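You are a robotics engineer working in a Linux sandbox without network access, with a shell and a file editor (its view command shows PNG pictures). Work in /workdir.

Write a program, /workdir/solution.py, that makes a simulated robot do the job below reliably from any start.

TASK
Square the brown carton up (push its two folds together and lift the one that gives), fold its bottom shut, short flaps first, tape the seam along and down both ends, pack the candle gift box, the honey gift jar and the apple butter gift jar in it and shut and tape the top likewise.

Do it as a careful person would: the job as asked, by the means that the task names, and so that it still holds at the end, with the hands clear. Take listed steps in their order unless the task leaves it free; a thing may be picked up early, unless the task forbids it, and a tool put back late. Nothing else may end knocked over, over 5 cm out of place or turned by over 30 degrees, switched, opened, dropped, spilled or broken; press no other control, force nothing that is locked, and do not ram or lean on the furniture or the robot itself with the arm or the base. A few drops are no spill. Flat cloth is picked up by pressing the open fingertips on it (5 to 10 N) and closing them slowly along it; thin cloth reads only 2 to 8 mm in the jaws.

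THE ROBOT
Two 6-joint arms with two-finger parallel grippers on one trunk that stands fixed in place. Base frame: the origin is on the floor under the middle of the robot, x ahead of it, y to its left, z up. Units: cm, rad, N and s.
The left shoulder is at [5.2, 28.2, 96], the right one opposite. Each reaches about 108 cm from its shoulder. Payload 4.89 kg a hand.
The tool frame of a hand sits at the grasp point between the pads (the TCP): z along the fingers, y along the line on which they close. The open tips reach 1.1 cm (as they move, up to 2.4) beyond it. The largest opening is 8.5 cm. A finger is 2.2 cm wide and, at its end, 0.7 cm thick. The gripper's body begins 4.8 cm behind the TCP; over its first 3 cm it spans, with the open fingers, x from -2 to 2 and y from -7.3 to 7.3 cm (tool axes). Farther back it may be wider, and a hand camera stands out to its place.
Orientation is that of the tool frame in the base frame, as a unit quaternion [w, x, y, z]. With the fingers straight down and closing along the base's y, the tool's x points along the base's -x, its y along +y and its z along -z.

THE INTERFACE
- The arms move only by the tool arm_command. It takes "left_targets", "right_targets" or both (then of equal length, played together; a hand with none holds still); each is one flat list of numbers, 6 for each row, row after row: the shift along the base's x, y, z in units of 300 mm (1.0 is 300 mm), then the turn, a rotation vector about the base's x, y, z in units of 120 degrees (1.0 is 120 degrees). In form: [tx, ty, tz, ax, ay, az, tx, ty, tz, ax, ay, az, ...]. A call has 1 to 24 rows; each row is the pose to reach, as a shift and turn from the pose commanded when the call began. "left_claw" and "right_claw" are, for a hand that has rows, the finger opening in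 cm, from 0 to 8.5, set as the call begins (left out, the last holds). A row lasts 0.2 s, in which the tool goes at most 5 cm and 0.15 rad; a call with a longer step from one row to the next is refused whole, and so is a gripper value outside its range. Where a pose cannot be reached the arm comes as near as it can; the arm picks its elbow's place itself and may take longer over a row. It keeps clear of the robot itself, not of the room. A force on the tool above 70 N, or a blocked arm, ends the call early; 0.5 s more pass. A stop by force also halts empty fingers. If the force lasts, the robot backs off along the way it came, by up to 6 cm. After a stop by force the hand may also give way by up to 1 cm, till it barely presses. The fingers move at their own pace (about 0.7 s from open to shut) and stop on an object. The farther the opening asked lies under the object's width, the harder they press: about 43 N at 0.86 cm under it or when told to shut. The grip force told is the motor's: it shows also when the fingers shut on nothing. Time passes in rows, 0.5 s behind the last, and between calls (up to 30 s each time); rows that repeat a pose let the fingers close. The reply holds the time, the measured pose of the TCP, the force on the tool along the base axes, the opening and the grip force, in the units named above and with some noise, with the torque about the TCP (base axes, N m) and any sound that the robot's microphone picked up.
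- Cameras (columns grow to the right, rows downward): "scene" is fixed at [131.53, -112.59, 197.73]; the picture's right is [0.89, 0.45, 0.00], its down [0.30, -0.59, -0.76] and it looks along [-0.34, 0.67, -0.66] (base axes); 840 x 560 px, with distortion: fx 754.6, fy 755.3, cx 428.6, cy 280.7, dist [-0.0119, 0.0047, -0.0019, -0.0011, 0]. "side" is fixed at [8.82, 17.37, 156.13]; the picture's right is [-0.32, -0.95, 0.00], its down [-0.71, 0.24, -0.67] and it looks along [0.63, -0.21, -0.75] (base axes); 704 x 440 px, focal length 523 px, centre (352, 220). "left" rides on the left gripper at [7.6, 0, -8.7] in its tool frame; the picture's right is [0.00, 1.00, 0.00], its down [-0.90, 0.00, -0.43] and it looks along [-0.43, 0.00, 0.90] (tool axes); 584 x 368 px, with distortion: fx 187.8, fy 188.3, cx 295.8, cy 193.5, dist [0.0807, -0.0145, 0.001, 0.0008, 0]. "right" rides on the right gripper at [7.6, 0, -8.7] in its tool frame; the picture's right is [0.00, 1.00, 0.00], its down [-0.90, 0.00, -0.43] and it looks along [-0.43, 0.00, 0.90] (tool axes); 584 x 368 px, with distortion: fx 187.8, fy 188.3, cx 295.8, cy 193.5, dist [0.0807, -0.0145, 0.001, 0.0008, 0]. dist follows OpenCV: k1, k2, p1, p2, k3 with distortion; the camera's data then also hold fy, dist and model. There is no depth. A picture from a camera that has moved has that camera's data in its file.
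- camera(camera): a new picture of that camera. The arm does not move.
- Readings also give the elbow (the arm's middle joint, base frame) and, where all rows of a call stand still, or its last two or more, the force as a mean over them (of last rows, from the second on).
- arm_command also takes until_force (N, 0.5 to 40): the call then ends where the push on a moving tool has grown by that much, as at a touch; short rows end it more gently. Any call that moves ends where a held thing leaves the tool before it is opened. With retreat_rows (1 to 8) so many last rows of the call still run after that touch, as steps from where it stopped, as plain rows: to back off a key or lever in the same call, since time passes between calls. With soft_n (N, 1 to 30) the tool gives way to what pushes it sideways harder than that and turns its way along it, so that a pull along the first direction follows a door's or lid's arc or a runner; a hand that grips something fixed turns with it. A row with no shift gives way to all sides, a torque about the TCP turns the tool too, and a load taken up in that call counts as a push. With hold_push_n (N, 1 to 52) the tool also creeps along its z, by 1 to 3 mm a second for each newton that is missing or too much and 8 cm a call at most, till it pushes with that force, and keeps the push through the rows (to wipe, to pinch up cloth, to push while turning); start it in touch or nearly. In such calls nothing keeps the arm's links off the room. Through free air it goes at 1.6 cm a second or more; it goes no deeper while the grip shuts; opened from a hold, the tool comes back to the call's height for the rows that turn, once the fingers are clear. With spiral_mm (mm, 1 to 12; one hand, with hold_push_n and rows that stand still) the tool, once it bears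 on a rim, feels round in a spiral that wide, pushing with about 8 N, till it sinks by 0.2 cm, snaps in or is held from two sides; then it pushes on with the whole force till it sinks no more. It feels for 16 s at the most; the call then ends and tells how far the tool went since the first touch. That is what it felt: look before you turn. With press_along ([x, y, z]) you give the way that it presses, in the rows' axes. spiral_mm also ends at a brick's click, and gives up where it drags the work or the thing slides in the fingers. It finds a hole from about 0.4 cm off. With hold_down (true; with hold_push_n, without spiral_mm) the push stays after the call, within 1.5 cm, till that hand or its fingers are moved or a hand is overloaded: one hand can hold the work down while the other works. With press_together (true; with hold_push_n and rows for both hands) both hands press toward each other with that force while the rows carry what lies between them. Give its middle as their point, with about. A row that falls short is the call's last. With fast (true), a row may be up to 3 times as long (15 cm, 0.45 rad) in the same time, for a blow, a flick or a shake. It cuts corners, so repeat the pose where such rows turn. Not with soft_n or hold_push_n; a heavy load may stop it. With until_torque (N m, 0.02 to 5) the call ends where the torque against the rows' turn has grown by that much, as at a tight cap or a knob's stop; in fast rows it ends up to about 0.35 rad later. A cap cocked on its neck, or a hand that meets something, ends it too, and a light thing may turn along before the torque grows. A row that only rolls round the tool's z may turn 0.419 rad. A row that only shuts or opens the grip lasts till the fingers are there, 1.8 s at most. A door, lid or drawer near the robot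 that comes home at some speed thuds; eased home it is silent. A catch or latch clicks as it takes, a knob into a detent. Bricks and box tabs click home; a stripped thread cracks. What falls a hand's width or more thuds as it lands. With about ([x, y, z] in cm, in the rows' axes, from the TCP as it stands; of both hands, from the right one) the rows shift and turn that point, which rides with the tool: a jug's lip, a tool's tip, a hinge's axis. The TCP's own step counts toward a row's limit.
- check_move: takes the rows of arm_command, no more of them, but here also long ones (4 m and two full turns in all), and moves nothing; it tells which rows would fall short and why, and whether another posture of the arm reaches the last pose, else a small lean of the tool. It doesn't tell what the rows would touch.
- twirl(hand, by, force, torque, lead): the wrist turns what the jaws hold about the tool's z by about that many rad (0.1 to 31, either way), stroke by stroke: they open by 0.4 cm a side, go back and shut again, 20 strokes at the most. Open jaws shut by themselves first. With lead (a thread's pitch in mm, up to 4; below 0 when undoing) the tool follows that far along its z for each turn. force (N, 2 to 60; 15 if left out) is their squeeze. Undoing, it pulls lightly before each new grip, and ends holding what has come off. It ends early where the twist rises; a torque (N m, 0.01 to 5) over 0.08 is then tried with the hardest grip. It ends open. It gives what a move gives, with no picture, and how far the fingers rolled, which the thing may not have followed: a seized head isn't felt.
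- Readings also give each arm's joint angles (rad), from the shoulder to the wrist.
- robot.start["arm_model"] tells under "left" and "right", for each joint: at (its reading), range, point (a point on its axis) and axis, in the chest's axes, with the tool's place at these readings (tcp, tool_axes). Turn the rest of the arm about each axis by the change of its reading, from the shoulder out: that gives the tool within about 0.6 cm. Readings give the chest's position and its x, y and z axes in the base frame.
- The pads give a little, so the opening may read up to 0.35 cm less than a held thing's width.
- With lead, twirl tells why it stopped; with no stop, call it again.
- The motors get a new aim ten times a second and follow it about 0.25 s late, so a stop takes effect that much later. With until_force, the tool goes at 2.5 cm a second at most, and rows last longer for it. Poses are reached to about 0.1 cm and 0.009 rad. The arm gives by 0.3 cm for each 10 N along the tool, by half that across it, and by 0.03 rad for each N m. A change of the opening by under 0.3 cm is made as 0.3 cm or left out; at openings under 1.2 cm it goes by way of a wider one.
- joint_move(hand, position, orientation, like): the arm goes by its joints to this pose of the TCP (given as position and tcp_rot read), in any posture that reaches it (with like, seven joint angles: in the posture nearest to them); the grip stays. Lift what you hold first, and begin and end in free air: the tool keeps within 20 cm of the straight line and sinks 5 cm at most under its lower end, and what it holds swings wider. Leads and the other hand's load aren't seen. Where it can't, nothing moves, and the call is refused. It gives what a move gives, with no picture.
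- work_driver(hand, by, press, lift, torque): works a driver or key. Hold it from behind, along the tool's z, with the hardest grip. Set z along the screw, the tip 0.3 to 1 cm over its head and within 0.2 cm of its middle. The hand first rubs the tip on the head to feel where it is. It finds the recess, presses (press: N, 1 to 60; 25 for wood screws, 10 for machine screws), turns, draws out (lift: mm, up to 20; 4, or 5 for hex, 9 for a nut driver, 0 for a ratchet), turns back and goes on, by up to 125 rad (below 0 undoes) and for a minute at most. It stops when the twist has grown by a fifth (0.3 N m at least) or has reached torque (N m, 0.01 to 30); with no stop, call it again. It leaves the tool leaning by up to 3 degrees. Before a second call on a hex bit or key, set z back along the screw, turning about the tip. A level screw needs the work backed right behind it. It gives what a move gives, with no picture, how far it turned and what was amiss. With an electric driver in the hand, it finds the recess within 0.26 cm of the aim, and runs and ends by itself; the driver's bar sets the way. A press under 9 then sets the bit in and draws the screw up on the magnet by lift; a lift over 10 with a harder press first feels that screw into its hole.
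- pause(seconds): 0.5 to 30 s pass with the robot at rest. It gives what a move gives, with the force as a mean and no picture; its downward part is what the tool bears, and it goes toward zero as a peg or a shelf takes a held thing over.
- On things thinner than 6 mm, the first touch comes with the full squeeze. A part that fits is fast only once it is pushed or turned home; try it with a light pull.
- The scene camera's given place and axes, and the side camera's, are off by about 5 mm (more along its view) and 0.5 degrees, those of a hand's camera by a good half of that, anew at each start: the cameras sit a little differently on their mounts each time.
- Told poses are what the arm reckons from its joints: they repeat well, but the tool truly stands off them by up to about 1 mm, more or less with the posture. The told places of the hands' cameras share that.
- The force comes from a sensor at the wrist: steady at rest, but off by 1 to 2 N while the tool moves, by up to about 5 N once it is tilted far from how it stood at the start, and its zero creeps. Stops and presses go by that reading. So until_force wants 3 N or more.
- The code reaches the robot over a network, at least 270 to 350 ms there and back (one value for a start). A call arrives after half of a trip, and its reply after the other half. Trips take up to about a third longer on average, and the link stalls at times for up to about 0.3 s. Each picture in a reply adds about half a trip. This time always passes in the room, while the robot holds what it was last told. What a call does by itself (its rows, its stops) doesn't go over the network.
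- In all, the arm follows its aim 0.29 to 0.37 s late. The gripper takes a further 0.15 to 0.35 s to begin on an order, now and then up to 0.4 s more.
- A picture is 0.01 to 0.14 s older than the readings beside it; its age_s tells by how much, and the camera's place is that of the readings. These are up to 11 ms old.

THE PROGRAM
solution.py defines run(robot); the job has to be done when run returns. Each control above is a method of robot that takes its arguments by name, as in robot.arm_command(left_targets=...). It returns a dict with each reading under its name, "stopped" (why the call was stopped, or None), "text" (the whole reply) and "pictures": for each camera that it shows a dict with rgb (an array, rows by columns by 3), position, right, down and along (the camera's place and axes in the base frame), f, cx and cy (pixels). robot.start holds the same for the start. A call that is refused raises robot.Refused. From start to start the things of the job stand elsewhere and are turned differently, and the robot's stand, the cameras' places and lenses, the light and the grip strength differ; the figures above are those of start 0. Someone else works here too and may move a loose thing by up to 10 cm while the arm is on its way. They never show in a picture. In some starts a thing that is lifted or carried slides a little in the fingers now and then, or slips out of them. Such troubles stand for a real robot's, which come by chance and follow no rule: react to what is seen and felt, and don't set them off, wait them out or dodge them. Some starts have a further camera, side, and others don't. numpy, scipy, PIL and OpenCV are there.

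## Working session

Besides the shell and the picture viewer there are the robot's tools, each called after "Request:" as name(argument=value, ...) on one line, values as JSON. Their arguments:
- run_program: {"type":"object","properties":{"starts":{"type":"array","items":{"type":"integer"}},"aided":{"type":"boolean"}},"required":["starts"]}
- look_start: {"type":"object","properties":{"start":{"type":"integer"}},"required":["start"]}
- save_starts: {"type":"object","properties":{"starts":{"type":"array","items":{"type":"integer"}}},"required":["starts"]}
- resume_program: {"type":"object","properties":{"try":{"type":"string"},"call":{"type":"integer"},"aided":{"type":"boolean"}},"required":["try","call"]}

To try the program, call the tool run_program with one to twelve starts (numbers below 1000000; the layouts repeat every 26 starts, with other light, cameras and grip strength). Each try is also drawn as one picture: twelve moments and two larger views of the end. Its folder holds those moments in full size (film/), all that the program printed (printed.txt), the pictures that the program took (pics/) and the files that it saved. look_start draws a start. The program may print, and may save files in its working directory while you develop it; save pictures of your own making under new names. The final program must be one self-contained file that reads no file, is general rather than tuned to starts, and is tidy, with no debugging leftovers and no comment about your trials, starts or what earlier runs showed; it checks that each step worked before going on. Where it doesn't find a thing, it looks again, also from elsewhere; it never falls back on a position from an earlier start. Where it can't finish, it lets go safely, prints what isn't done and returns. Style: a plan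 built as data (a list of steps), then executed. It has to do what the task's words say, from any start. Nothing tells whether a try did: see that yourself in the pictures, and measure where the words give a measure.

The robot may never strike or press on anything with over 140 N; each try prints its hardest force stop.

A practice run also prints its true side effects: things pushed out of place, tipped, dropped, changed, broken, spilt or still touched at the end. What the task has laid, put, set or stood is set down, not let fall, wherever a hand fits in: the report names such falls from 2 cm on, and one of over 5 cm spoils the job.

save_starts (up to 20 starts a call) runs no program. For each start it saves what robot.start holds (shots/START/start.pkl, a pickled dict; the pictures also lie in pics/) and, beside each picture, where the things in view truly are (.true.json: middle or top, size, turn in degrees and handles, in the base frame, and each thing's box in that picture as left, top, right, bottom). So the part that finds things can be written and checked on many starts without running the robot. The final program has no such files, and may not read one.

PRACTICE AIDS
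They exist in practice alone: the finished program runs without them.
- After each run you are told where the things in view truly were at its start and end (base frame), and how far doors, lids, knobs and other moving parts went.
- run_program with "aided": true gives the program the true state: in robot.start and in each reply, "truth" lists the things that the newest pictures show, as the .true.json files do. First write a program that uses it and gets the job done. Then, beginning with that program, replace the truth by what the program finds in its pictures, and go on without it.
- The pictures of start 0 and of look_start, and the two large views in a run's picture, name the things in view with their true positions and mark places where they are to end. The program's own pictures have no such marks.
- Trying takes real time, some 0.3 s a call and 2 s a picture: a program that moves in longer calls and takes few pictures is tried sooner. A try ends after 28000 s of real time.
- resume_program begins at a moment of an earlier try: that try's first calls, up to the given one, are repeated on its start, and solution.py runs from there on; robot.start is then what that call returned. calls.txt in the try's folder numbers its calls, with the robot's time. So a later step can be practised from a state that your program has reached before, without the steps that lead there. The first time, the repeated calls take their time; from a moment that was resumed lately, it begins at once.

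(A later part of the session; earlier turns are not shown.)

```bash
cd /workdir; cat src/6_* src/7_*
```

```text
# ---------------------------------------------------------------- where the hands go at the carton
# A spot is the middle of the carton's footprint. The left hand works on its -u end and its +v side.

def at_ends(spot):
    return ('left', -spot.u), ('right', spot.u)


def at_sides(spot):
    return ('left', spot.v), ('right', -spot.v)


def watch_poses(match):
    """Both hands looking at the carton from its ends."""
    if match.kind is FLAT:
        return {hand: overlook(hand, match.spot.p + vec(0, side, 0), 30) for hand, side in (('left', 17), ('right', -17))}
    top = extent(match)[:, 2].max() - TABLE
    return {hand: within_reach(hand, Pose(match.spot.at(z=max(top, 15) + 7) + out * 19, leaning(-out, 28)))
            for hand, out in at_ends(match.spot)}


def slide_poses(spot, way, reach):
    """Shut fingertips on the flat carton, on either side of its middle."""
    line = spot.step(yaw=way)
    return {hand: touching(line.at(z=1.3) + out * reach, UP, leaning(-out, 12), 0) for hand, out in at_ends(line)}


def heel_pose(spot, lean, gap=0.0):
    """The left fingers at the foot of the fold that stays on the table."""
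    R = leaning(spot.u, lean)
    return Pose(spot.at(-HALF_LENGTH - gap, 0, 0.05 + 2.5 * sin(lean)) - R @ vec(-1.1, 0, tip_reach(5)), R)


def fold_pose(spot, angle, press=0.0, depth=1.6):
    """The right fingers against the fold that rises, with the end walls at this angle to the table."""
    lean = float(np.interp(angle, [60, 85, 105, 115], [0, 25, 45, 55]))
    R, normal = leaning(-spot.u, -lean), spot.u * cos(lean) + UP * sin(lean)
    fold = spot.at(HALF_LENGTH + 2 * HALF_WIDTH * cos(angle), 0, BOARD + 2 * HALF_WIDTH * sin(angle))
    fold += normal * (BOARD * max(sin(angle - lean), sin(lean)) - press)
    return Pose(fold - R @ vec(-1.1, 0, tip_reach(5) - depth), R)


CLAMP_CLAWS = {'left': 6.0, 'right': 0.0}


def clamp_poses(spot, height, share, gap):
    """The hands against the end walls, part way through a quarter turn: the left one drives, the right is the pivot."""
    rolls = {'left': 45 - 90 * share, 'right': 44 - 44 * share}
    return {hand: touching(spot.at(z=height) + out * (END + gap), out,
                           frame(-out * cos(60) - spin(spot.u, rolls[hand]) @ UP * sin(60), out), CLAMP_CLAWS[hand])
            for hand, out in at_ends(spot)}


def flap_pose(hinge, out, angle, radius, lean, opening, gap):
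    """Fingertips on the outside of a flap that is folded inward by this angle."""
    along, normal = UP * cos(angle) - out * sin(angle), out * cos(angle) + UP * sin(angle)
    R = leaning(-out, lean)
    if angle < -lean:
        return Pose(hinge + along * FLAP + R @ vec(1.45 + gap, 0, 2.0 - tip_reach(opening)), R)
    return touching(hinge + along * radius + normal * (BOARD + gap), normal, R, opening)


def short_flap_poses(spot, hinge, angle, gap=0.0):
    return {hand: flap_pose(spot.at(z=hinge - 0.05) + out * HALF_LENGTH, out, angle, 5.5 - max(angle, 0) / 145, 22, 3, gap)
            for hand, out in at_ends(spot)}


def long_flap_poses(spot, hinge, angle, gap=0.0):
    lean = 25 if hinge == TOP_HINGE else float(np.interp(angle, [0, 40], [12, 25]))
    return {hand: flap_pose(spot.at(z=hinge + 0.15) + out * HALF_WIDTH, out, angle, 5.5 - max(angle, 0) / 100, lean, 6, gap)
            for hand, out in at_sides(spot)}


def spread_poses(spot, angle, gap=0.0):
    """Fingertips on the insides of the long top flaps, which are folded outward by this angle."""
    poses = {}
    for (hand, out), (_, end) in zip(at_sides(spot), at_ends(spot)):
        along, normal = UP * cos(angle) + out * sin(angle), UP * sin(angle) - out * cos(angle)
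        point = spot.at(z=TOP_HINGE + 0.1) + out * HALF_WIDTH + end * 4 + along * 5.8 + normal * gap
        poses[hand] = touching(point, normal, frame(-UP, out), 3)
    return poses


def straddle(spot, hinge, angle):
    """The pose and opening in which the left hand holds both long flaps at this angle, a finger on each."""
    opening = min(8.5, 2 * (HALF_WIDTH - 5.6 * sin(angle) + BOARD * cos(angle)))
    return touching(spot.at(-3, 0, hinge + 5.6 * cos(angle) + BOARD * sin(angle)), UP, leaning(spot.u, 25), opening), opening


def pin_pose(spot, top):
    """The left fingertips on the shut carton, beside the tape and out of the gun's way."""
    return touching(spot.at(-4, 5.8, top), UP, frame(spot.u * 1.19 - spot.v * 1.43 - UP, spot.v), 0)


# The hand in the gun's frame, and the gun as balls in the hand's frame.
GUN_GRIP = Pose(vec(3.5, 0, 0.4), frame(vec(1, 0, -1), vec(1, 0, 1)))
GUN_LOAD = [(*(vec(u, v, 0) - GUN_GRIP.p) @ GUN_GRIP.R, radius)
            for u, v, radius in ((-4.5, 0, 2.4), (*ROLL[:2], 5.8), (18.5, -1, 3.2), (22.5, -2.8, 3.0))]


def gun_grip_pose(spot):
    return Pose(spot.world(GUN_GRIP.p + UP * GUN_HALF_WIDTH), spot.axes.T @ GUN_GRIP.R)


def roller_pose(spot, u, z, facing, press, lean, roller=ROLLER):
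    """The right hand bearing with the gun's roller on the point (u, z) of a face, allowing for how the grip gives.

    The face looks toward +u at 0 and up at 90. The gun hangs straight down at a lean of 0.
    """
    normal, along = spot.u * cos(facing) + UP * sin(facing), spot.u * sin(lean) - UP * cos(lean)
    across = cross(-spot.v, along)
    give = press * (0.04 * along * (along @ normal) + 0.12 * across * (across @ normal))
    axes = np.column_stack([along, across, -spot.v])
    origin = spot.at(u, 0, z) + normal * ROLLER_RADIUS - give - axes @ roller
    return Pose(origin + axes @ GUN_GRIP.p, axes @ GUN_GRIP.R)


# How each gift is held: its width, and the TCP's place on it. How it is packed: the TCP's place, and the tool's tilt.
Handling = namedtuple('Handling', 'width offset height radius place tilt')
HANDLING = {CANDLES.name: Handling(4.8, 2.0, 3.2, 6.5, (5.2, 2.0, 1.3), 14),
            HONEY.name: Handling(5.35, 0.0, 5.3, 2.7, (-0.6, 3.3, 0.4), 0),
            APPLE_BUTTER.name: Handling(5.35, 0.0, 5.3, 2.7, (-0.6, -3.3, 0.4), 0)}


def packed_pose(spot, name):
    how = HANDLING[name]
    return Pose(spot.at(*how.place) + UP * how.height, spin(-spot.v, how.tilt) @ frame(-UP, -spot.v * np.sign(how.place[1])))


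# ---------------------------------------------------------------- choosing where to work

Station = namedtuple('Station', 'poses load', defaults=((),))


def squaring_stations(flat):
    spot = flat.step(-HALF_WIDTH)
    return [Station({'left': heel_pose(spot, 0, 1.5), 'right': fold_pose(spot, 0, -1.5, 0.3)}),
            Station({'left': heel_pose(spot, 38, 0.5), 'right': fold_pose(spot, 105)}),
            Station({'right': fold_pose(spot, 135)})]


def carrying_stations(flat, work):
    return [Station(clamp_poses(flat.step(-HALF_WIDTH).toward(work, share), SIDE, 0, gap))
            for share, gap in ((0, 3), (0, 0), (0.3, 0), (0.6, 0))]


def making_stations(spot):
    stations = [Station(clamp_poses(spot, *place))
                for place in ((SIDE, 0, 3), (HALF_TUBE, 0, 3), (13, 0.25, 0), (16, 0.45, 0), (HALF_TUBE, 1, 3), (6, 1, 3))]
    for hinge, wide in ((BOTTOM_HINGE, 0), (TOP_HINGE, -55)):
        top = hinge + 0.4
        stations += [Station(short_flap_poses(spot, hinge, angle, gap)) for angle, gap in ((0, 3), (140, 0))]
        stations += [Station(lifted(long_flap_poses(spot, hinge, angle, gap), height))
                     for angle, gap, height in ((wide, 2, 0), (wide, 2, 5), (90, 0, 0))]
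        stations += [Station({'left': straddle(spot, hinge, 90)[0], 'right': roller_pose(spot, *place)}, GUN_LOAD)
                     for place in ((END + 4, top - 6, 0, 0, 0), (3, top, 90, 0, 0))]
        stations += [Station({'left': pin_pose(spot, top), 'right': roller_pose(spot, *place)}, GUN_LOAD)
                     for place in ((-4, top, 90, 0, 20), (-END, top - 1, 180, 0, 56), (-END - 3, top - 6, 180, 0, 50))]
    stations += [Station(spread_poses(spot, angle)) for angle in (0, 80)]
    stations += [Station(lifted(clamp_poses(spot, height, share, 5.5), 8)) for height in (SIDE, HALF_TUBE) for share in (0, 1)]
    return stations + [Station({hand: packed_pose(spot, kind.name)}) for kind in GOODS for hand in HANDS]


def carpet(spot, half_u, half_v):
    """Small balls that cover a rectangle on the table."""
    points = spot.world(block(np.linspace(-half_u, half_u, 11), np.linspace(-half_v, half_v, 8), (1,)))
    return np.column_stack([points, np.full(len(points), 0.5)])


def bodies(station):
    return [body(hand, joints(hand, pose)[0], station.load if hand == 'right' else ())[1] for hand, pose in station.poses.items()]


class Planner:
    """Chooses where the carton is squared and made up, and where gifts that are in the way wait meanwhile."""
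    MOVABLE = ('table', 'carton', *HANDLING)

    def __init__(self, eyes, bench):
        self.eyes, self.bench = eyes, bench
        self.square = self.work = self.busy = None

    def margins(self, stations, without=MOVABLE):
        """For each station the least room: to the joints' limits, between the arms, and to what is on the table."""
        margins = []
        for station in stations:
            balls = bodies(station)
            gaps = [arm_gap(one[:ARM_BALLS], other) for one, other in itertools.permutations(balls, 2)]
            margins.append(min(self.bench.headroom(np.vstack(balls), without), *gaps,
                               *(room(hand, pose) for hand, pose in station.poses.items())))
        return np.array(margins)

    def support(self, spot, half_u, half_v):
        return self.bench.read(self.bench.inset, spot.world(block((-half_u, half_u), (-half_v, half_v), (0,)))).min()

    def squaring_margins(self, flat):
        return np.append(self.margins(squaring_stations(flat) + carrying_stations(flat, self.work)),
                         [self.support(flat, HALF_FLAT + 2, 4), self.support(flat, HALF_FLAT, HALF_TUBE) + 5,
                          self.bench.headroom(carpet(flat, HALF_FLAT, HALF_TUBE), self.MOVABLE) + 1])

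    def making_margins(self, spot):
        return np.append(self.margins(making_stations(spot)),
                         [self.support(spot, END, SIDE), self.bench.headroom(carpet(spot, END, 16), self.MOVABLE)])

    def slide_route(self, start, goal):
        """The spots through which the flat carton passes, turning on the way or at its end, and the room round it."""
        routes = [[start.toward(goal, share) for share in np.linspace(0, 1, 9)]]
        shifted = Spot(*goal.p[:2], start.yaw)
        routes.append([a.toward(b, share) for a, b in ((start, shifted), (shifted, goal)) for share in np.linspace(0, 1, 5)])
        rooms = [min(3.0, *(self.bench.headroom(carpet(spot, HALF_FLAT, HALF_TUBE), self.MOVABLE) for spot in route[2:]))
                 for route in routes]
        return routes[int(np.argmax(rooms))], max(rooms)

    def best_spot(self, worth, start):
        """Starts from the best few of some spots that face the robot, on the way from the start to before its chest."""
        def improved(seed):
            return seed.step(*climb(lambda state: worth(seed.step(*state)), vec(0, 0, 0), (1, 1, 3), [(-40, 40)] * 3, 4, 1))

        seeds = [Spot(*start.toward(Spot(60, -5), share).p[:2], yaw) for share in (0, 0.3, 0.6, 0.9) for yaw in (-45, -65, -85)]
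        return max(map(improved, sorted(seeds, key=worth)[-4:]), key=worth)

    def choose(self):
        flat = self.eyes.spot(FLAT)

        def ease(margins):
            return -float((np.maximum(4 - margins, 0) ** 2).sum())

        def squaring_worth(spot):
            return (ease(np.append(self.squaring_margins(spot), self.slide_route(flat, spot)[1] + 1))
                    - 0.1 * norm(spot.p - flat.p) - 0.03 * abs(wrap(spot.yaw - flat.yaw)))

        self.work = self.best_spot(lambda spot: ease(self.making_margins(spot)) - 0.1 * norm(spot.p - flat.p), flat)
        self.square = flat if self.squaring_margins(flat).min() >= 2 else self.best_spot(squaring_worth, flat)
        if min(self.squaring_margins(self.square).min(), self.making_margins(self.work).min()) < 0:
            raise Trouble('there is no place on the table where the arms can work on the carton')
        stations = squaring_stations(self.square) + carrying_stations(self.square, self.work) + making_stations(self.work)
        balls = [ball for station in stations for ball in bodies(station)]
        balls += [carpet(spot, HALF_FLAT, HALF_TUBE) for spot in self.slide_route(flat, self.square)[0]]
        balls += [carpet(self.square.step(-HALF_WIDTH).toward(self.work, share), END + 4, 16) for share in (0, 0.5, 1)]
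        balls = np.vstack(balls)
        self.busy = balls[balls[:, 2] - balls[:, 3] < TABLE + 12]

    def elbow_room(self, places, radius):
        """The room between gifts at these places and all that moves while the carton is made up."""
        beside = np.linalg.norm(places[:, None, :2] - self.busy[None, :, :2], axis=2) - radius
        return (np.hypot(np.maximum(beside, 0), np.maximum(self.busy[:, 2] - TABLE - JAR_HEIGHT, 0)) - self.busy[:, 3]).min(axis=1)

    def in_the_way(self, kind):
        return self.elbow_room(self.eyes.spot(kind).p[None], HANDLING[kind.name].radius)[0] < 2.5

    def parking(self, kind, hand):
        """The nearest free place that is out of the way and within this hand's reach, if there is one."""
        radius, heights = HANDLING[kind.name].radius, self.bench.heights(('table', kind.name))
        free = (self.bench.inset > radius + 3) & (depth_inside(heights <= 0) > radius + 7)
        places = Bench.CELLS[::2, ::2][free[::2, ::2]]
        places = places[self.elbow_room(places, radius) > 4.5]
        for place in sorted(places, key=lambda place: norm(place - self.eyes.spot(kind).p)):
            if self.margins([Station({hand: Pose(place + UP * 4, leaning(outward(hand, place), 0))})], ('table', kind.name))[0] > 3:
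                return place
        return None


# ---------------------------------------------------------------- working on the carton

def both(opening):
    return dict.fromkeys(HANDS, opening)


class Carton:
    """Slides, squares, turns and folds the carton."""

    def __init__(self, arms, eyes, planner):
        self.arms, self.eyes, self.planner = arms, eyes, planner

    def look(self, *kinds):
        return self.eyes.inspect(watch_poses, *kinds)

    def come_down(self, poses, claws, height=7.0):
        self.arms.travel(lifted(poses, height), claws)
        self.arms.approach(poses)

    def rise(self, height):
        self.arms.move(lifted(self.arms.aim, height), step=2.0)

    def slide_once(self, route):
        """Takes the flat carton along a route under two fingertips, set as far apart as the arms allow."""
        def worth(choice):
            stations = [slide_poses(spot, *choice) for spot in (route[0], route[len(route) // 2], route[-1])]
            on_table = min(self.planner.bench.read(self.planner.bench.inset, pose.p) for poses in stations for pose in poses.values())
            return 3 * min(3.0, on_table, self.planner.margins(map(Station, stations)).min()) + choice[1]

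        choice = max(((way, reach) for way in range(0, 360, 15) for reach in (7, 9, 11, 13, 15, 17)
                      if reach * abs(cos(way)) <= HALF_FLAT - 2.5 and reach * abs(sin(way)) <= HALF_TUBE - 2.5), key=worth)
        start = slide_poses(route[0], *choice)
        self.arms.travel(lifted(start, 2.5), both(0))
        heights = {hand: self.arms.feel(hand, -UP * 4.5)[2] - start[hand].p[2] - 0.3 for hand in HANDS}
        self.arms.move(*({hand: moved(pose, UP * heights[hand]) for hand, pose in slide_poses(spot, *choice).items()}
                         for spot in route), step=1.0, turn=0.06)
        self.rise(6)
        self.eyes.expect(FLAT, route[-1])

    def slide(self):
        """Brings the flat carton to where it can be squared."""
        goal = self.planner.square
        enough = min(1.5, self.planner.squaring_margins(goal).min() - 0.8)
        for _ in range(7):
            spot = self.look(FLAT).spot
            if spot.near(goal, 3, 8) and self.planner.squaring_margins(spot).min() >= enough:
                return
            route = self.planner.slide_route(spot, goal)[0]
            self.slide_once([stop for stop in route if abs(wrap(stop.yaw - spot.yaw)) <= 45])
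        raise Trouble('the carton does not slide to its place')

    def open_up(self, spot):
        """Pushes the two folds together and lifts the one that gives. Tells the spot as the fingers felt it."""
        arms = self.arms
        arms.travel(lifted({'left': heel_pose(spot, 0, 1.5), 'right': fold_pose(spot, 0, -1.7, 0.3)}, 3), both(5))
        for hand in HANDS:
            arms.feel(hand, -UP * 4)
            if arms.aim[hand].p[2] > TABLE + tip_reach(5) + 0.5:
                raise Trouble(f'the {hand} hand came down on the carton')
            arms.shift(hand, UP * 0.05)
        arms.feel('right', -spot.u * 5, force=8)
        heel, fold = arms.aim['left'], arms.aim['right']
        if abs((fold.p - heel.p) @ spot.u - 2 * HALF_FLAT - 2.0) > 1.0:
            raise Trouble('the folds are not between the hands')
        spot = spot.step(spot.local(heel.p)[0] + HALF_LENGTH + 1.1)
        arms.move({'left': moved(heel, spot.u * 1.4), 'right': moved(fold, -spot.u * 1.65)}, step=0.2)
        arms.move(*({'left': moved(heel, spot.u * push), 'right': fold_pose(spot, angle, press, depth)}
                    for angle, push, press, depth in ((5, 1.4, 1.65, 1.0), (10, 1.4, 1.6, 1.0), (20, 0.8, 1.0, 1.0),
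                                                      (30, 0.4, 0.5, 1.3), (45, 0.2, 0.3, 1.6), (60, 0.0, 0.1, 1.6))), step=0.6)
        return spot

    def square(self):
        """Opens the carton into a tube and bends it past square, since its creases spring back."""
        arms, match = self.arms, self.look(self.eyes.known['carton'].kind)
        if match.kind is FLAT:
            self.slide()
            spot, angle = self.open_up(self.eyes.spot(FLAT).step(-HALF_WIDTH)), 60
        else:
            spot, angle = match.spot, match.extras[0]
            self.come_down({'left': heel_pose(spot, 0, 1.0), 'right': fold_pose(spot, angle, -1.5)}, both(5), 15)
        self.eyes.expect(TUBE, spot, (angle,))
        arms.move({'left': heel_pose(spot, 0, 0.5)}, {'left': heel_pose(spot, 38, 1.0)}, {'left': heel_pose(spot, 38, 0.5)},
                  step=1.0, turn=0.08)
        arms.move(*({'right': fold_pose(spot, a, 0.1)} for a in np.arange(angle + 5, 108, 5)), step=1.3)
        arms.move(*({'left': moved(heel_pose(spot, 38, gap), UP * height), 'right': fold_pose(spot, a, 0.2)}
                    for gap, height, a in ((6.5, 3, 108), (14.5, 12, 112))), step=2.0)
        arms.move(*({'right': fold_pose(spot, a, 0.2)} for a in range(115, 136, 5)), step=1.0)
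        arms.wait(15)
        arms.move(*({'right': fold_pose(spot, a, 0.2 if a > 100 else -0.2)} for a in range(130, 59, -5)), step=1.3)
        arms.shift('right', UP * 8)
        self.eyes.expect(TUBE, spot)
        self.check_square()

    def check_square(self):
        match = self.look(TUBE)
        if match.extras[0] < 12:
            self.eyes.expect(FLAT, match.spot.step(HALF_WIDTH))
        if match.extras[0] < 68:
            raise Trouble(f'the walls stand at only {match.extras[0]:.0f} degrees')

    def carry(self, start, goal, heights, turning, lift=1.5):
        """Squeezes the carton between the hands and sets it on another spot, with or without a quarter turn there."""
        def poses(spot, share, gap, raised=0.0):
            angle = 90 * share * turning
            return clamp_poses(spot, heights[0] * cos(angle) + heights[1] * sin(angle) + raised, share, gap)

        def ease(share):
            return self.planner.margins([Station(poses(spot, share, 3)) for spot in route]).min()

        arms, route = self.arms, [start.toward(goal, share) for share in np.linspace(0, 1, 6)]
        first = 0 if turning else max((0.5, 0.25, 0.75, 0, 1), key=lambda share: min(ease(share), 3))
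        if ease(first) < -1.5:
            raise Trouble('the arms cannot get round the carton')
        arms.travel(lifted(poses(start, first, 5.5), 8), CLAMP_CLAWS)
        arms.approach(poses(start, first, 3.0))
        rest = {hand: arms.force(hand) for hand in HANDS}
        arms.move(poses(start, first, -0.35), step=0.4)
        raised = 0.0
        try:
            if min((arms.force(hand) - rest[hand]) @ out for hand, out in at_ends(start)) < 3:
                raise Trouble('the carton is not between the hands')
            raised = lift
            arms.move(*(poses(spot, first, -0.35, lift) for spot in route),
                      *(poses(goal, share, -0.35, lift) for share in np.linspace(0, 1, 13) if turning), step=1.5)
        finally:
            held = lifted(arms.aim, -raised)
            apart = unit((held['right'].p - held['left'].p) * vec(1, 1, 0))
            opened = [{'left': moved(held['left'], -apart * gap), 'right': moved(held['right'], apart * gap)} for gap in (0.85, 3.4, 5.9)]
            arms.move(held, opened[0], step=0.4)
            arms.move(opened[1], lifted(opened[2], 10), step=1.5)

    def turn(self, before, after, heights):
        """Turns the carton by a quarter, away from the robot, onto the work spot."""
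        match = self.look(before, after) if self.eyes.known['carton'].kind is after else self.look(before)
        if match.kind is before:
            middle = match.spot.step(HALF_WIDTH * cos(match.extras[0])) if before is TUBE else match.spot
            self.carry(middle, self.planner.work, heights, True)
            self.eyes.expect(after, self.planner.work)
            if self.look(after, before).kind is not after:
                raise Trouble('the carton did not turn')

    def settle(self, kind):
        """Finds the standing carton, and takes it back to the work spot if it has come far from there."""
        match = self.look(kind)
        if not match.spot.near(self.planner.work, 3, 8):
            height = HALF_TUBE if kind is BOTTOM_UP else 6.3
            self.carry(match.spot, self.planner.work, (height, height), False, 0.6 if kind is BOTTOM_UP else 0.0)
            self.eyes.expect(kind, self.planner.work, match.extras)
            match = self.look(kind)
        return match

    def bend(self, poses, angles, seconds, guarded=()):
        """Takes a pair of flaps through angles and holds them at the last. Both hands must feel their flap there."""
        rest = {hand: self.arms.force(hand) for hand in HANDS}
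        if guarded and self.arms.move(*map(poses, guarded), step=0.5, until=20):
            self.arms.move(poses(guarded[0]), step=1.0)
            raise Jammed('the flaps catch on something')
        self.arms.move(*map(poses, angles), step=0.7)
        self.arms.wait(seconds)
        if min(norm(self.arms.force(hand) - rest[hand]) for hand in HANDS) < 1.3:
            raise Trouble('a hand has missed its flap')

    def fold_short_flaps(self, kind, hinge):
        """Bends both short flaps far past level and holds them there, so that they stay down."""
        match = self.settle(kind)
        poses = partial(short_flap_poses, match.spot, hinge)
        self.come_down(poses(0, 3), both(3))
        self.bend(poses, range(151, 158, 3), 15, guarded=range(0, 150, 5))
        self.arms.move(*map(poses, range(150, 59, -10)), lifted(poses(60), 10), step=1.2)
        self.eyes.expect(kind, match.spot, (90, 90, *match.extras[2:]))

    def fold_long_flaps(self, kind, hinge, start):
        """Folds both long flaps down from an angle and holds them, so that one hand can shut them later."""
        spot = self.settle(kind).spot
        poses = partial(long_flap_poses, spot, hinge)
        self.come_down(poses(start, 2.0), both(6), 5)
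        try:
            self.bend(poses, range(65, 101, 5), 20, guarded=range(start, 61, 5))
        except Jammed:
            self.rise(10)
            self.fold_short_flaps(kind, hinge)
            raise
        self.arms.move(*map(poses, range(95, 19, -5)), lifted(poses(20, 3), 6), step=1.0)
        self.eyes.expect(kind, spot, (90, 90, 52, 52))

    def spread_flaps(self):
        """Bends the long top flaps outward, to make room for a hand."""
        spot = self.settle(UPRIGHT).spot
        poses = partial(spread_poses, spot)
        self.come_down(poses(0, 1.5), both(3))
        self.bend(poses, range(0, 81, 5), 2)
        self.arms.move(*map(poses, range(75, 19, -5)), lifted(poses(20), 8), step=1.5)
        self.eyes.expect(UPRIGHT, spot, (0, 0, -44, -44))
```

```bash
cd /workdir; cat src/8_* src/9_*
```

```text
# ---------------------------------------------------------------- handling the gifts

class Gifts:
    """Moves gifts out of the way, and packs them."""

    def __init__(self, arms, eyes, planner, carton):
        self.arms, self.eyes, self.planner, self.carton = arms, eyes, planner, carton
        self.packed, self.held = set(), {}

    def grasps(self, kind, spot):
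        how = HANDLING[kind.name]
        ways = [heading(spot.yaw + turn) for turn in range(0, 360, kind.period or 20)]
        return [Pose(spot.at(z=how.height) - way * how.offset, frame(-UP, way)) for way in ways]

    def ease(self, hand, kind, pose):
        """The room that a hand has at a grasp, with a slight liking for its camera on the robot's side."""
        margins = self.planner.margins([Station({hand: pose}), Station({hand: moved(pose, UP * 10)})], ('table', kind.name))
        return min(margins.min(), 5.0) - 0.5 * pose.R[:, 0] @ outward(hand, pose.p)

    def best_grasp(self, hand, kind, spot):
        return max(self.grasps(kind, spot), key=partial(self.ease, hand, kind))

    def pick(self, hand, kind):
        """Takes a gift from above."""
        arms, how = self.arms, HANDLING[kind.name]
        arms.travel({other: aside(other) for other in HANDS if other != hand})
        spot = self.eyes.inspect(lambda match: {hand: moved(self.best_grasp(hand, kind, match.spot), UP * 10)}, kind, tolerance=2.0).spot
        grasp = max(self.grasps(kind, spot), key=lambda pose: pose.R[:, 0] @ arms.aim[hand].R[:, 0])
        arms.move({hand: moved(grasp, UP * 7)})
        for height in (3, 0):
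            arms.approach({hand: moved(grasp, UP * height)})
            near = fit(self.eyes.take(hand), kind, spot, stride=1.0)
            if not (near.sound and near.spot.near(spot, 1.2, 15)):
                raise Trouble(f'the {kind.name} is no longer under the hand')
        arms.grip(hand, how.width - 0.45, how.width, [(how.offset + x, 0, how.height - 2.7, 3.0) for x in (2.7 - how.radius, how.radius - 2.7)])
        self.held[hand] = kind
        self.eyes.bench.note(kind.name, None)
        arms.shift(hand, UP * 3, step=1.5)

    def set_down(self, hand, kind, pose, height):
        """Lowers a gift from a height until it stands, and lets go only then."""
        arms = self.arms
        arms.travel({hand: moved(pose, UP * height)})
        if not arms.move({hand: moved(pose, -UP * 1.5)}, step=0.5, until=4.0) or arms.aim[hand].p[2] > pose.p[2] + 2.4:
            raise Trouble(f'the {kind.name} did not come to stand')
        arms.release(hand, HANDLING[kind.name].width + 0.9)
        arms.move({hand: moved(pose, UP * max(height, 9))}, step=2.0)

    def put_on_table(self, hand, kind, place):
        spots = [Spot(*place[:2], yaw) for yaw in range(0, 180, 30 if kind.period else 180)]
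        pose, spot = max(((self.best_grasp(hand, kind, spot), spot) for spot in spots), key=lambda pair: self.ease(hand, kind, pair[0]))
        self.set_down(hand, kind, pose, 3)
        self.eyes.expect(kind, spot)

    def put_down_held(self):
        for hand, kind in self.held.items():
            if self.arms.load[hand] and self.arms.load[hand] is not GUN_LOAD:
                place = self.planner.parking(kind, hand)
                self.put_on_table(hand, kind, self.eyes.spot(kind).p if place is None else place)

    def hands_for(self, kind):
        """The hands that can take a gift where it is; the left one first, unless it is short of room."""
        eases = {hand: min(self.ease(hand, kind, self.best_grasp(hand, kind, self.eyes.spot(kind))), 1.5) for hand in HANDS}
        if max(eases.values()) < -2:
            raise Trouble(f'no hand can get at the {kind.name}')
        return sorted((hand for hand in HANDS if eases[hand] >= -2), key=lambda hand: -eases[hand])

    def set_aside(self, kind):
        for hand in self.hands_for(kind):
            place = self.planner.parking(kind, hand)
            if place is not None:
                self.pick(hand, kind)
                self.put_on_table(hand, kind, place)
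                if not self.eyes.inspect(lambda _: {hand: self.arms.aim[hand]}, kind).spot.near(Spot(*place[:2]), 2.5):
                    raise Trouble(f'the {kind.name} is not where it was put')
                return
        raise Trouble(f'there is no free place for the {kind.name}')

    def clear_the_way(self):
        """Sets aside the gifts that stand where the carton and the hands will be."""
        for kind in sorted(GOODS, key=lambda kind: -norm(self.eyes.spot(kind).p - self.planner.work.p)):
            if self.planner.in_the_way(kind):
                self.set_aside(kind)

    def pack(self, kind):
        spot, hand, how = self.carton.settle(UPRIGHT).spot, self.hands_for(kind)[0], HANDLING[kind.name]
        self.pick(hand, kind)
        self.set_down(hand, kind, packed_pose(spot, kind.name), TOP_HINGE + FLAP + 2)
        shown = agreement(self.eyes.take(hand)[0], placed(kind.shape, spot.step(*how.place[:2], 90).step(-how.offset)))[0]
        print('   in carton', round(shown, 2))
        if shown < 0.5 * kind.least:
            raise Trouble(f'the {kind.name} is not to be seen in the carton')
        self.packed.add(kind.name)


# ---------------------------------------------------------------- taping

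class TapeGun:
    """Fetches the tape gun with the right hand, lays a strip with it and puts it back."""
    PRESS = 6.5

    def __init__(self, arms, eyes, planner, carton):
        self.arms, self.eyes, self.planner, self.carton = arms, eyes, planner, carton
        self.home = self.mark = None
        self.roller = ROLLER

    def over(self, spot):
        grip = gun_grip_pose(spot)
        return moved(grip, UP * 9 - grip.R[:, 2] * 3)

    def grip_room(self, spot):
        return room('right', gun_grip_pose(spot), self.over(spot))

    def finger_on_handle(self, spot):
        """The shut fingertips on the end of the handle, as upright and as far across it as they can reach."""
        point, poses = spot.at(-5, 0, GUN_HALF_WIDTH + 1.7), []
        for across, tilt, turn in itertools.product((0.5, 0.1, -0.3), range(20, 71, 3), (-9, 9, -14, 14)):
            way = spin(UP, turn) @ outward('right', point)
            pose = touching(point + way * (1.1 * cos(tilt) + across), UP, leaning(way, tilt) @ np.diag([-1, -1, 1]), 0)
            poses.append((min(room('right', pose), 1.2) + 0.5 * across, pose))
        return max(poses, key=lambda choice: choice[0])[1]

    def drag(self, spot):
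        """Pulls the gun by the end of its handle, the way that will leave it easiest to grip."""
        def trailed(way, length):
            tail, yaw = spot.at(-5), spot.yaw
            for _ in range(length):
                tail, yaw = tail + heading(way), yaw - math.degrees(sin(way - yaw) / 14)
            return Spot(*tail[:2], yaw).step(5)

        def worth(choice):
            after, finger = trailed(*choice), moved(start, heading(choice[0]) * choice[1])
            free = min(self.planner.support(after, 6, 2), self.planner.bench.headroom(carpet(after.step(9), 16, 6), ('table', GUN.name)))
            return min(self.grip_room(after), 4) + 3 * min(free - 3, room('right', finger) - 0.5, 0) - 0.05 * choice[1]

        start = self.finger_on_handle(spot)
        way, length = max(((way, length) for way in range(0, 360, 10) for length in (4, 7, 10, 13)
                           if cos(way - spot.yaw) < 0.3), key=worth)
        self.arms.travel({'right': moved(start, UP * 4 - start.R[:, 2] * 4)}, {'right': 0})
        self.arms.move({'right': moved(start, UP * 2)}, step=1.5)
        if self.arms.feel('right', -UP * 4, force=6)[2] > start.p[2] - 1.5:
            self.arms.shift('right', -UP * 0.4)
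            self.arms.shift('right', heading(way) * length, step=0.6)
            self.eyes.expect(GUN, trailed(way, length))
        self.arms.shift('right', UP * 6 - start.R[:, 2] * 2, step=1.5)

    def roll_in_hand(self):
        """Where the hand's camera sees the red middle of the roll, in the gun's frame."""
        hand, view = self.arms.pose('right'), self.eyes.take('right')[0]
        face = np.dstack([*np.meshgrid(np.arange(-5, 5, 0.1), np.arange(-5, 5, 0.1)), np.full((100, 100), 2.4)])
        points = hand.p + (face + vec(*ROLL, 0) - GUN_GRIP.p) @ GUN_GRIP.R @ hand.R.T
        red = view.sample(view.colours['red'], points) * (np.hypot(face[..., 0], face[..., 1]) < 5)
        return (face * red[..., None]).sum(axis=(0, 1))[:2] / (red.sum() + 1e-6)

    def check_hold(self):
        if norm(self.roll_in_hand() - self.mark) > 0.45:
            raise Slipped('the tape gun has slid in the fingers')

    def take(self):
        arms = self.arms
        for _ in range(6):
            spot = self.eyes.inspect(lambda match: {'right': overlook('right', match.spot.at(8), 28)}, GUN).spot
            if self.grip_room(spot) > 1.0:
                break
            self.drag(spot)
        else:
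            raise Trouble('the tape gun does not come within reach')
        spot = self.eyes.inspect(lambda match: {'right': self.over(match.spot)}, GUN, tolerance=2.0).spot
        grip = gun_grip_pose(spot)
        arms.move({'right': moved(grip, UP * 4 - grip.R[:, 2] * 3)}, claws={'right': 6})
        arms.approach({'right': grip})
        arms.grip('right', 0, 2.2, GUN_LOAD)
        self.eyes.bench.note(GUN.name, None)
        self.home, self.mark = spot, self.roll_in_hand()
        arms.shift('right', UP * 4, step=1.5)

    def put_back(self):
        arms = self.arms
        if arms.load['right'] is GUN_LOAD:
            grip = gun_grip_pose(self.home)
            arms.travel({'right': moved(grip, UP * 5)})
            arms.feel('right', -UP * 7, force=3.5)
            arms.release('right', 6)
            arms.shift('right', UP * 6 - grip.R[:, 2] * 4)
            self.eyes.expect(GUN, self.home)

    def gauge(self, spot):
        """Touches the table with the roller, to learn how far it stands from the hand."""
        pose = roller_pose(spot, END + 7, 0, 90, 0, 0)
        self.arms.travel({'right': moved(pose, UP * 3)})
        self.roller = ROLLER + vec(self.arms.feel('right', -UP * 5, force=3.5)[2] - pose.p[2], 0, 0)
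        self.arms.shift('right', UP * 3)

    def shut_flaps(self, spot, hinge):
        self.arms.travel({'left': moved(straddle(spot, hinge, 30)[0], UP * 5)}, {'left': 8.5})
        for angle in (30, 40, 47, 55, 65, 80, 90):
            pose, opening = straddle(spot, hinge, angle)
            self.arms.move({'left': pose}, step=0.4, claws={'left': opening})

    def roll(self, spot, track, facing, rest, press):
        """Rolls along a face through (u, z, lean), adjusting the press to the force felt. Tells the last press."""
        normal = spot.u * cos(facing) + UP * sin(facing)
        for u, z, lean in track:
            self.arms.move({'right': roller_pose(spot, u, z, facing, press, lean, self.roller)}, step=0.6, turn=0.08)
            press = float(np.clip(press + 0.5 * (self.PRESS - (self.arms.force('right') - rest) @ normal), -10, 30))
        return press

    def lay_strip(self, spot, top, tab):
        """Rolls the tape up the far end, along the seam and down the near end, and cuts it there."""
        arms = self.arms

        def at(*place):
            return {'right': roller_pose(spot, *place, self.roller)}

        arms.move(at(END + 2.5, top - tab, 0, 0, 0))
        rest = arms.force('right')
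        far = END + (arms.feel('right', -spot.u * 4.5, force=3) - at(END, top - tab, 0, 0, 0)['right'].p) @ spot.u
        arms.shift('left', -UP * 0.6, step=0.3)
        press = self.roll(spot, [(far, top - down, 0) for down in (tab, tab, 4.3, 2.5, 1)], 0, rest, self.PRESS)
        arms.move(*(at(far - 0.45 + 0.45 * cos(facing), top - 0.45 + 0.45 * sin(facing), facing, self.PRESS, 0)
                    for facing in (15, 30, 45, 60, 75, 90)), step=0.25)
        press = self.roll(spot, [(u, top, 0) for u in (10, 8.5, 6, 3)], 90, rest, self.PRESS + 3)
        pin = pin_pose(spot, top)
        arms.shift('left', UP * 3, step=0.5)
        arms.shift('left', spot.v * 10 - spot.u * 8 + UP * 3)
        arms.swing('left', moved(pin, spot.v * 6 - spot.u * 5 + UP * 4), 0)
        arms.move({'left': moved(pin, UP * 1.5)})
        arms.move({'left': moved(pin, -UP * 0.9)}, step=0.3)
        self.roll(spot, [(u, top, lean) for u, lean in ((0, 8), (-3, 17), (-6, 25), (-8.5, 31), (-10.6, 35))], 90, rest, press)
        near = -END - 0.25
        arms.move(*(at(near + 0.2 + 0.2 * cos(facing), top - 0.1 + 0.2 * sin(facing), facing, 0, lean)
                    for facing, lean in ((90, 38), (120, 44), (150, 50), (180, 56))), step=0.4)
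        for _ in range(5):
            arms.move(at(near, top - 1.1, 180, 0, 56), step=0.4)
            if (arms.force('right') - rest)[2] < 8:
                break
            near -= 0.35
            arms.move(at(near + 0.35, top, 180, 0, 56), at(near, top, 180, 0, 56), step=0.4)
        near += 0.45
        press = self.roll(spot, [(near, top - down, 56) for down in (1.4, 1.4, 2.4, 3.5, 4.6, tab)], 180, arms.force('right'), self.PRESS)
        arms.heard = ''
        for lean in (52, 48, 46, 44, 43, 42, 41, 40, 39, 38):
            arms.move(at(near, top - tab, 180, press - 3, lean), step=0.4)
            if 'snap' in arms.heard:
                break
        arms.shift('right', -spot.u * (4 if 'snap' in arms.heard else 14), step=1.0)
        arms.shift('left', UP * 4, step=1.0)
        arms.shift('left', spot.v * 12 + UP * 6)
        arms.move(at(-END - 4, top + 5, 180, 0, 42), at(END + 7, top + 4, 90, 0, 0), at(END + 7, 3, 90, 0, 0), step=2.0)

    def tape(self, kind, hinge):
        top = hinge + 0.4
        spot = self.carton.settle(kind).spot
        if self.eyes.sees_tape(spot, top):
            return
        self.take()
        if not self.eyes.inspect(lambda match: {'left': watch_poses(match)['left']}, kind).spot.near(spot, 1.5, 3):
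            raise Trouble('the carton has moved')
        self.gauge(spot)
        self.check_hold()
        self.shut_flaps(spot, hinge)
        self.lay_strip(spot, top, 5.4)
        self.eyes.expect(kind, spot, (90, 90, 90, 90))
        self.put_back()
        if not self.eyes.sees_tape(self.carton.look(kind).spot, top):
            raise Trouble('the tape does not run along the seam and down both ends')


# ---------------------------------------------------------------- the job

Step = namedtuple('Step', 'what do')
TRIES = 3


class Job:
    def __init__(self, robot):
        self.bench = Bench()
        self.arms = Arms(robot, self.bench)
        self.eyes = Eyes(robot, self.arms, self.bench)
        self.planner = Planner(self.eyes, self.bench)
        self.carton = Carton(self.arms, self.eyes, self.planner)
        self.gifts = Gifts(self.arms, self.eyes, self.planner, self.carton)
        self.gun = TapeGun(self.arms, self.eyes, self.planner, self.carton)

    def plan(self):
        carton, gifts, gun = self.carton, self.gifts, self.gun
        return [Step('find the things', self.eyes.take_stock),
                Step('choose where to work', self.planner.choose),
                Step('clear the way', gifts.clear_the_way),
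                Step('square the carton', carton.square),
                Step('turn it bottom up', partial(carton.turn, TUBE, BOTTOM_UP, (SIDE, HALF_TUBE))),
                Step('fold the short bottom flaps', partial(carton.fold_short_flaps, BOTTOM_UP, BOTTOM_HINGE)),
                Step('fold the long bottom flaps', partial(carton.fold_long_flaps, BOTTOM_UP, BOTTOM_HINGE, 0)),
                Step('tape the bottom', partial(gun.tape, BOTTOM_UP, BOTTOM_HINGE)),
                Step('lay the carton on its side', partial(carton.turn, BOTTOM_UP, LYING, (HALF_TUBE, SIDE))),
                Step('stand it on its bottom', partial(carton.turn, LYING, UPRIGHT, (SIDE, 6.3))),
                Step('spread the long top flaps', carton.spread_flaps),
                *(Step(f'pack the {kind.name}', partial(gifts.pack, kind)) for kind in GOODS),
                Step('fold the short top flaps', partial(carton.fold_short_flaps, UPRIGHT, TOP_HINGE)),
                Step('fold the long top flaps', partial(carton.fold_long_flaps, UPRIGHT, TOP_HINGE, -55)),
                Step('tape the top', partial(gun.tape, UPRIGHT, TOP_HINGE))]

    def let_go(self):
        """Gets the hands clear, and sets down whatever they hold."""
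        for action in (*(partial(self.arms.back_off, hand) for hand in HANDS), self.gun.put_back, self.gifts.put_down_held):
            try:
                action()
            except Trouble as trouble:
                print(f'letting go: {trouble}')

    def attempt(self, step):
        for _ in range(TRIES):
            try:
                step.do()
                return True
            except Trouble as trouble:
                print(f'{step.what}: {trouble}')
                self.let_go()
        return False


def run(robot):
    job = Job(robot)
    plan = job.plan()
    for index, step in enumerate(plan):
        if not job.attempt(step):
            print('Not done: ' + '; '.join(left.what for left in plan[index:]))
            return
    print('The carton is packed and taped.')
```

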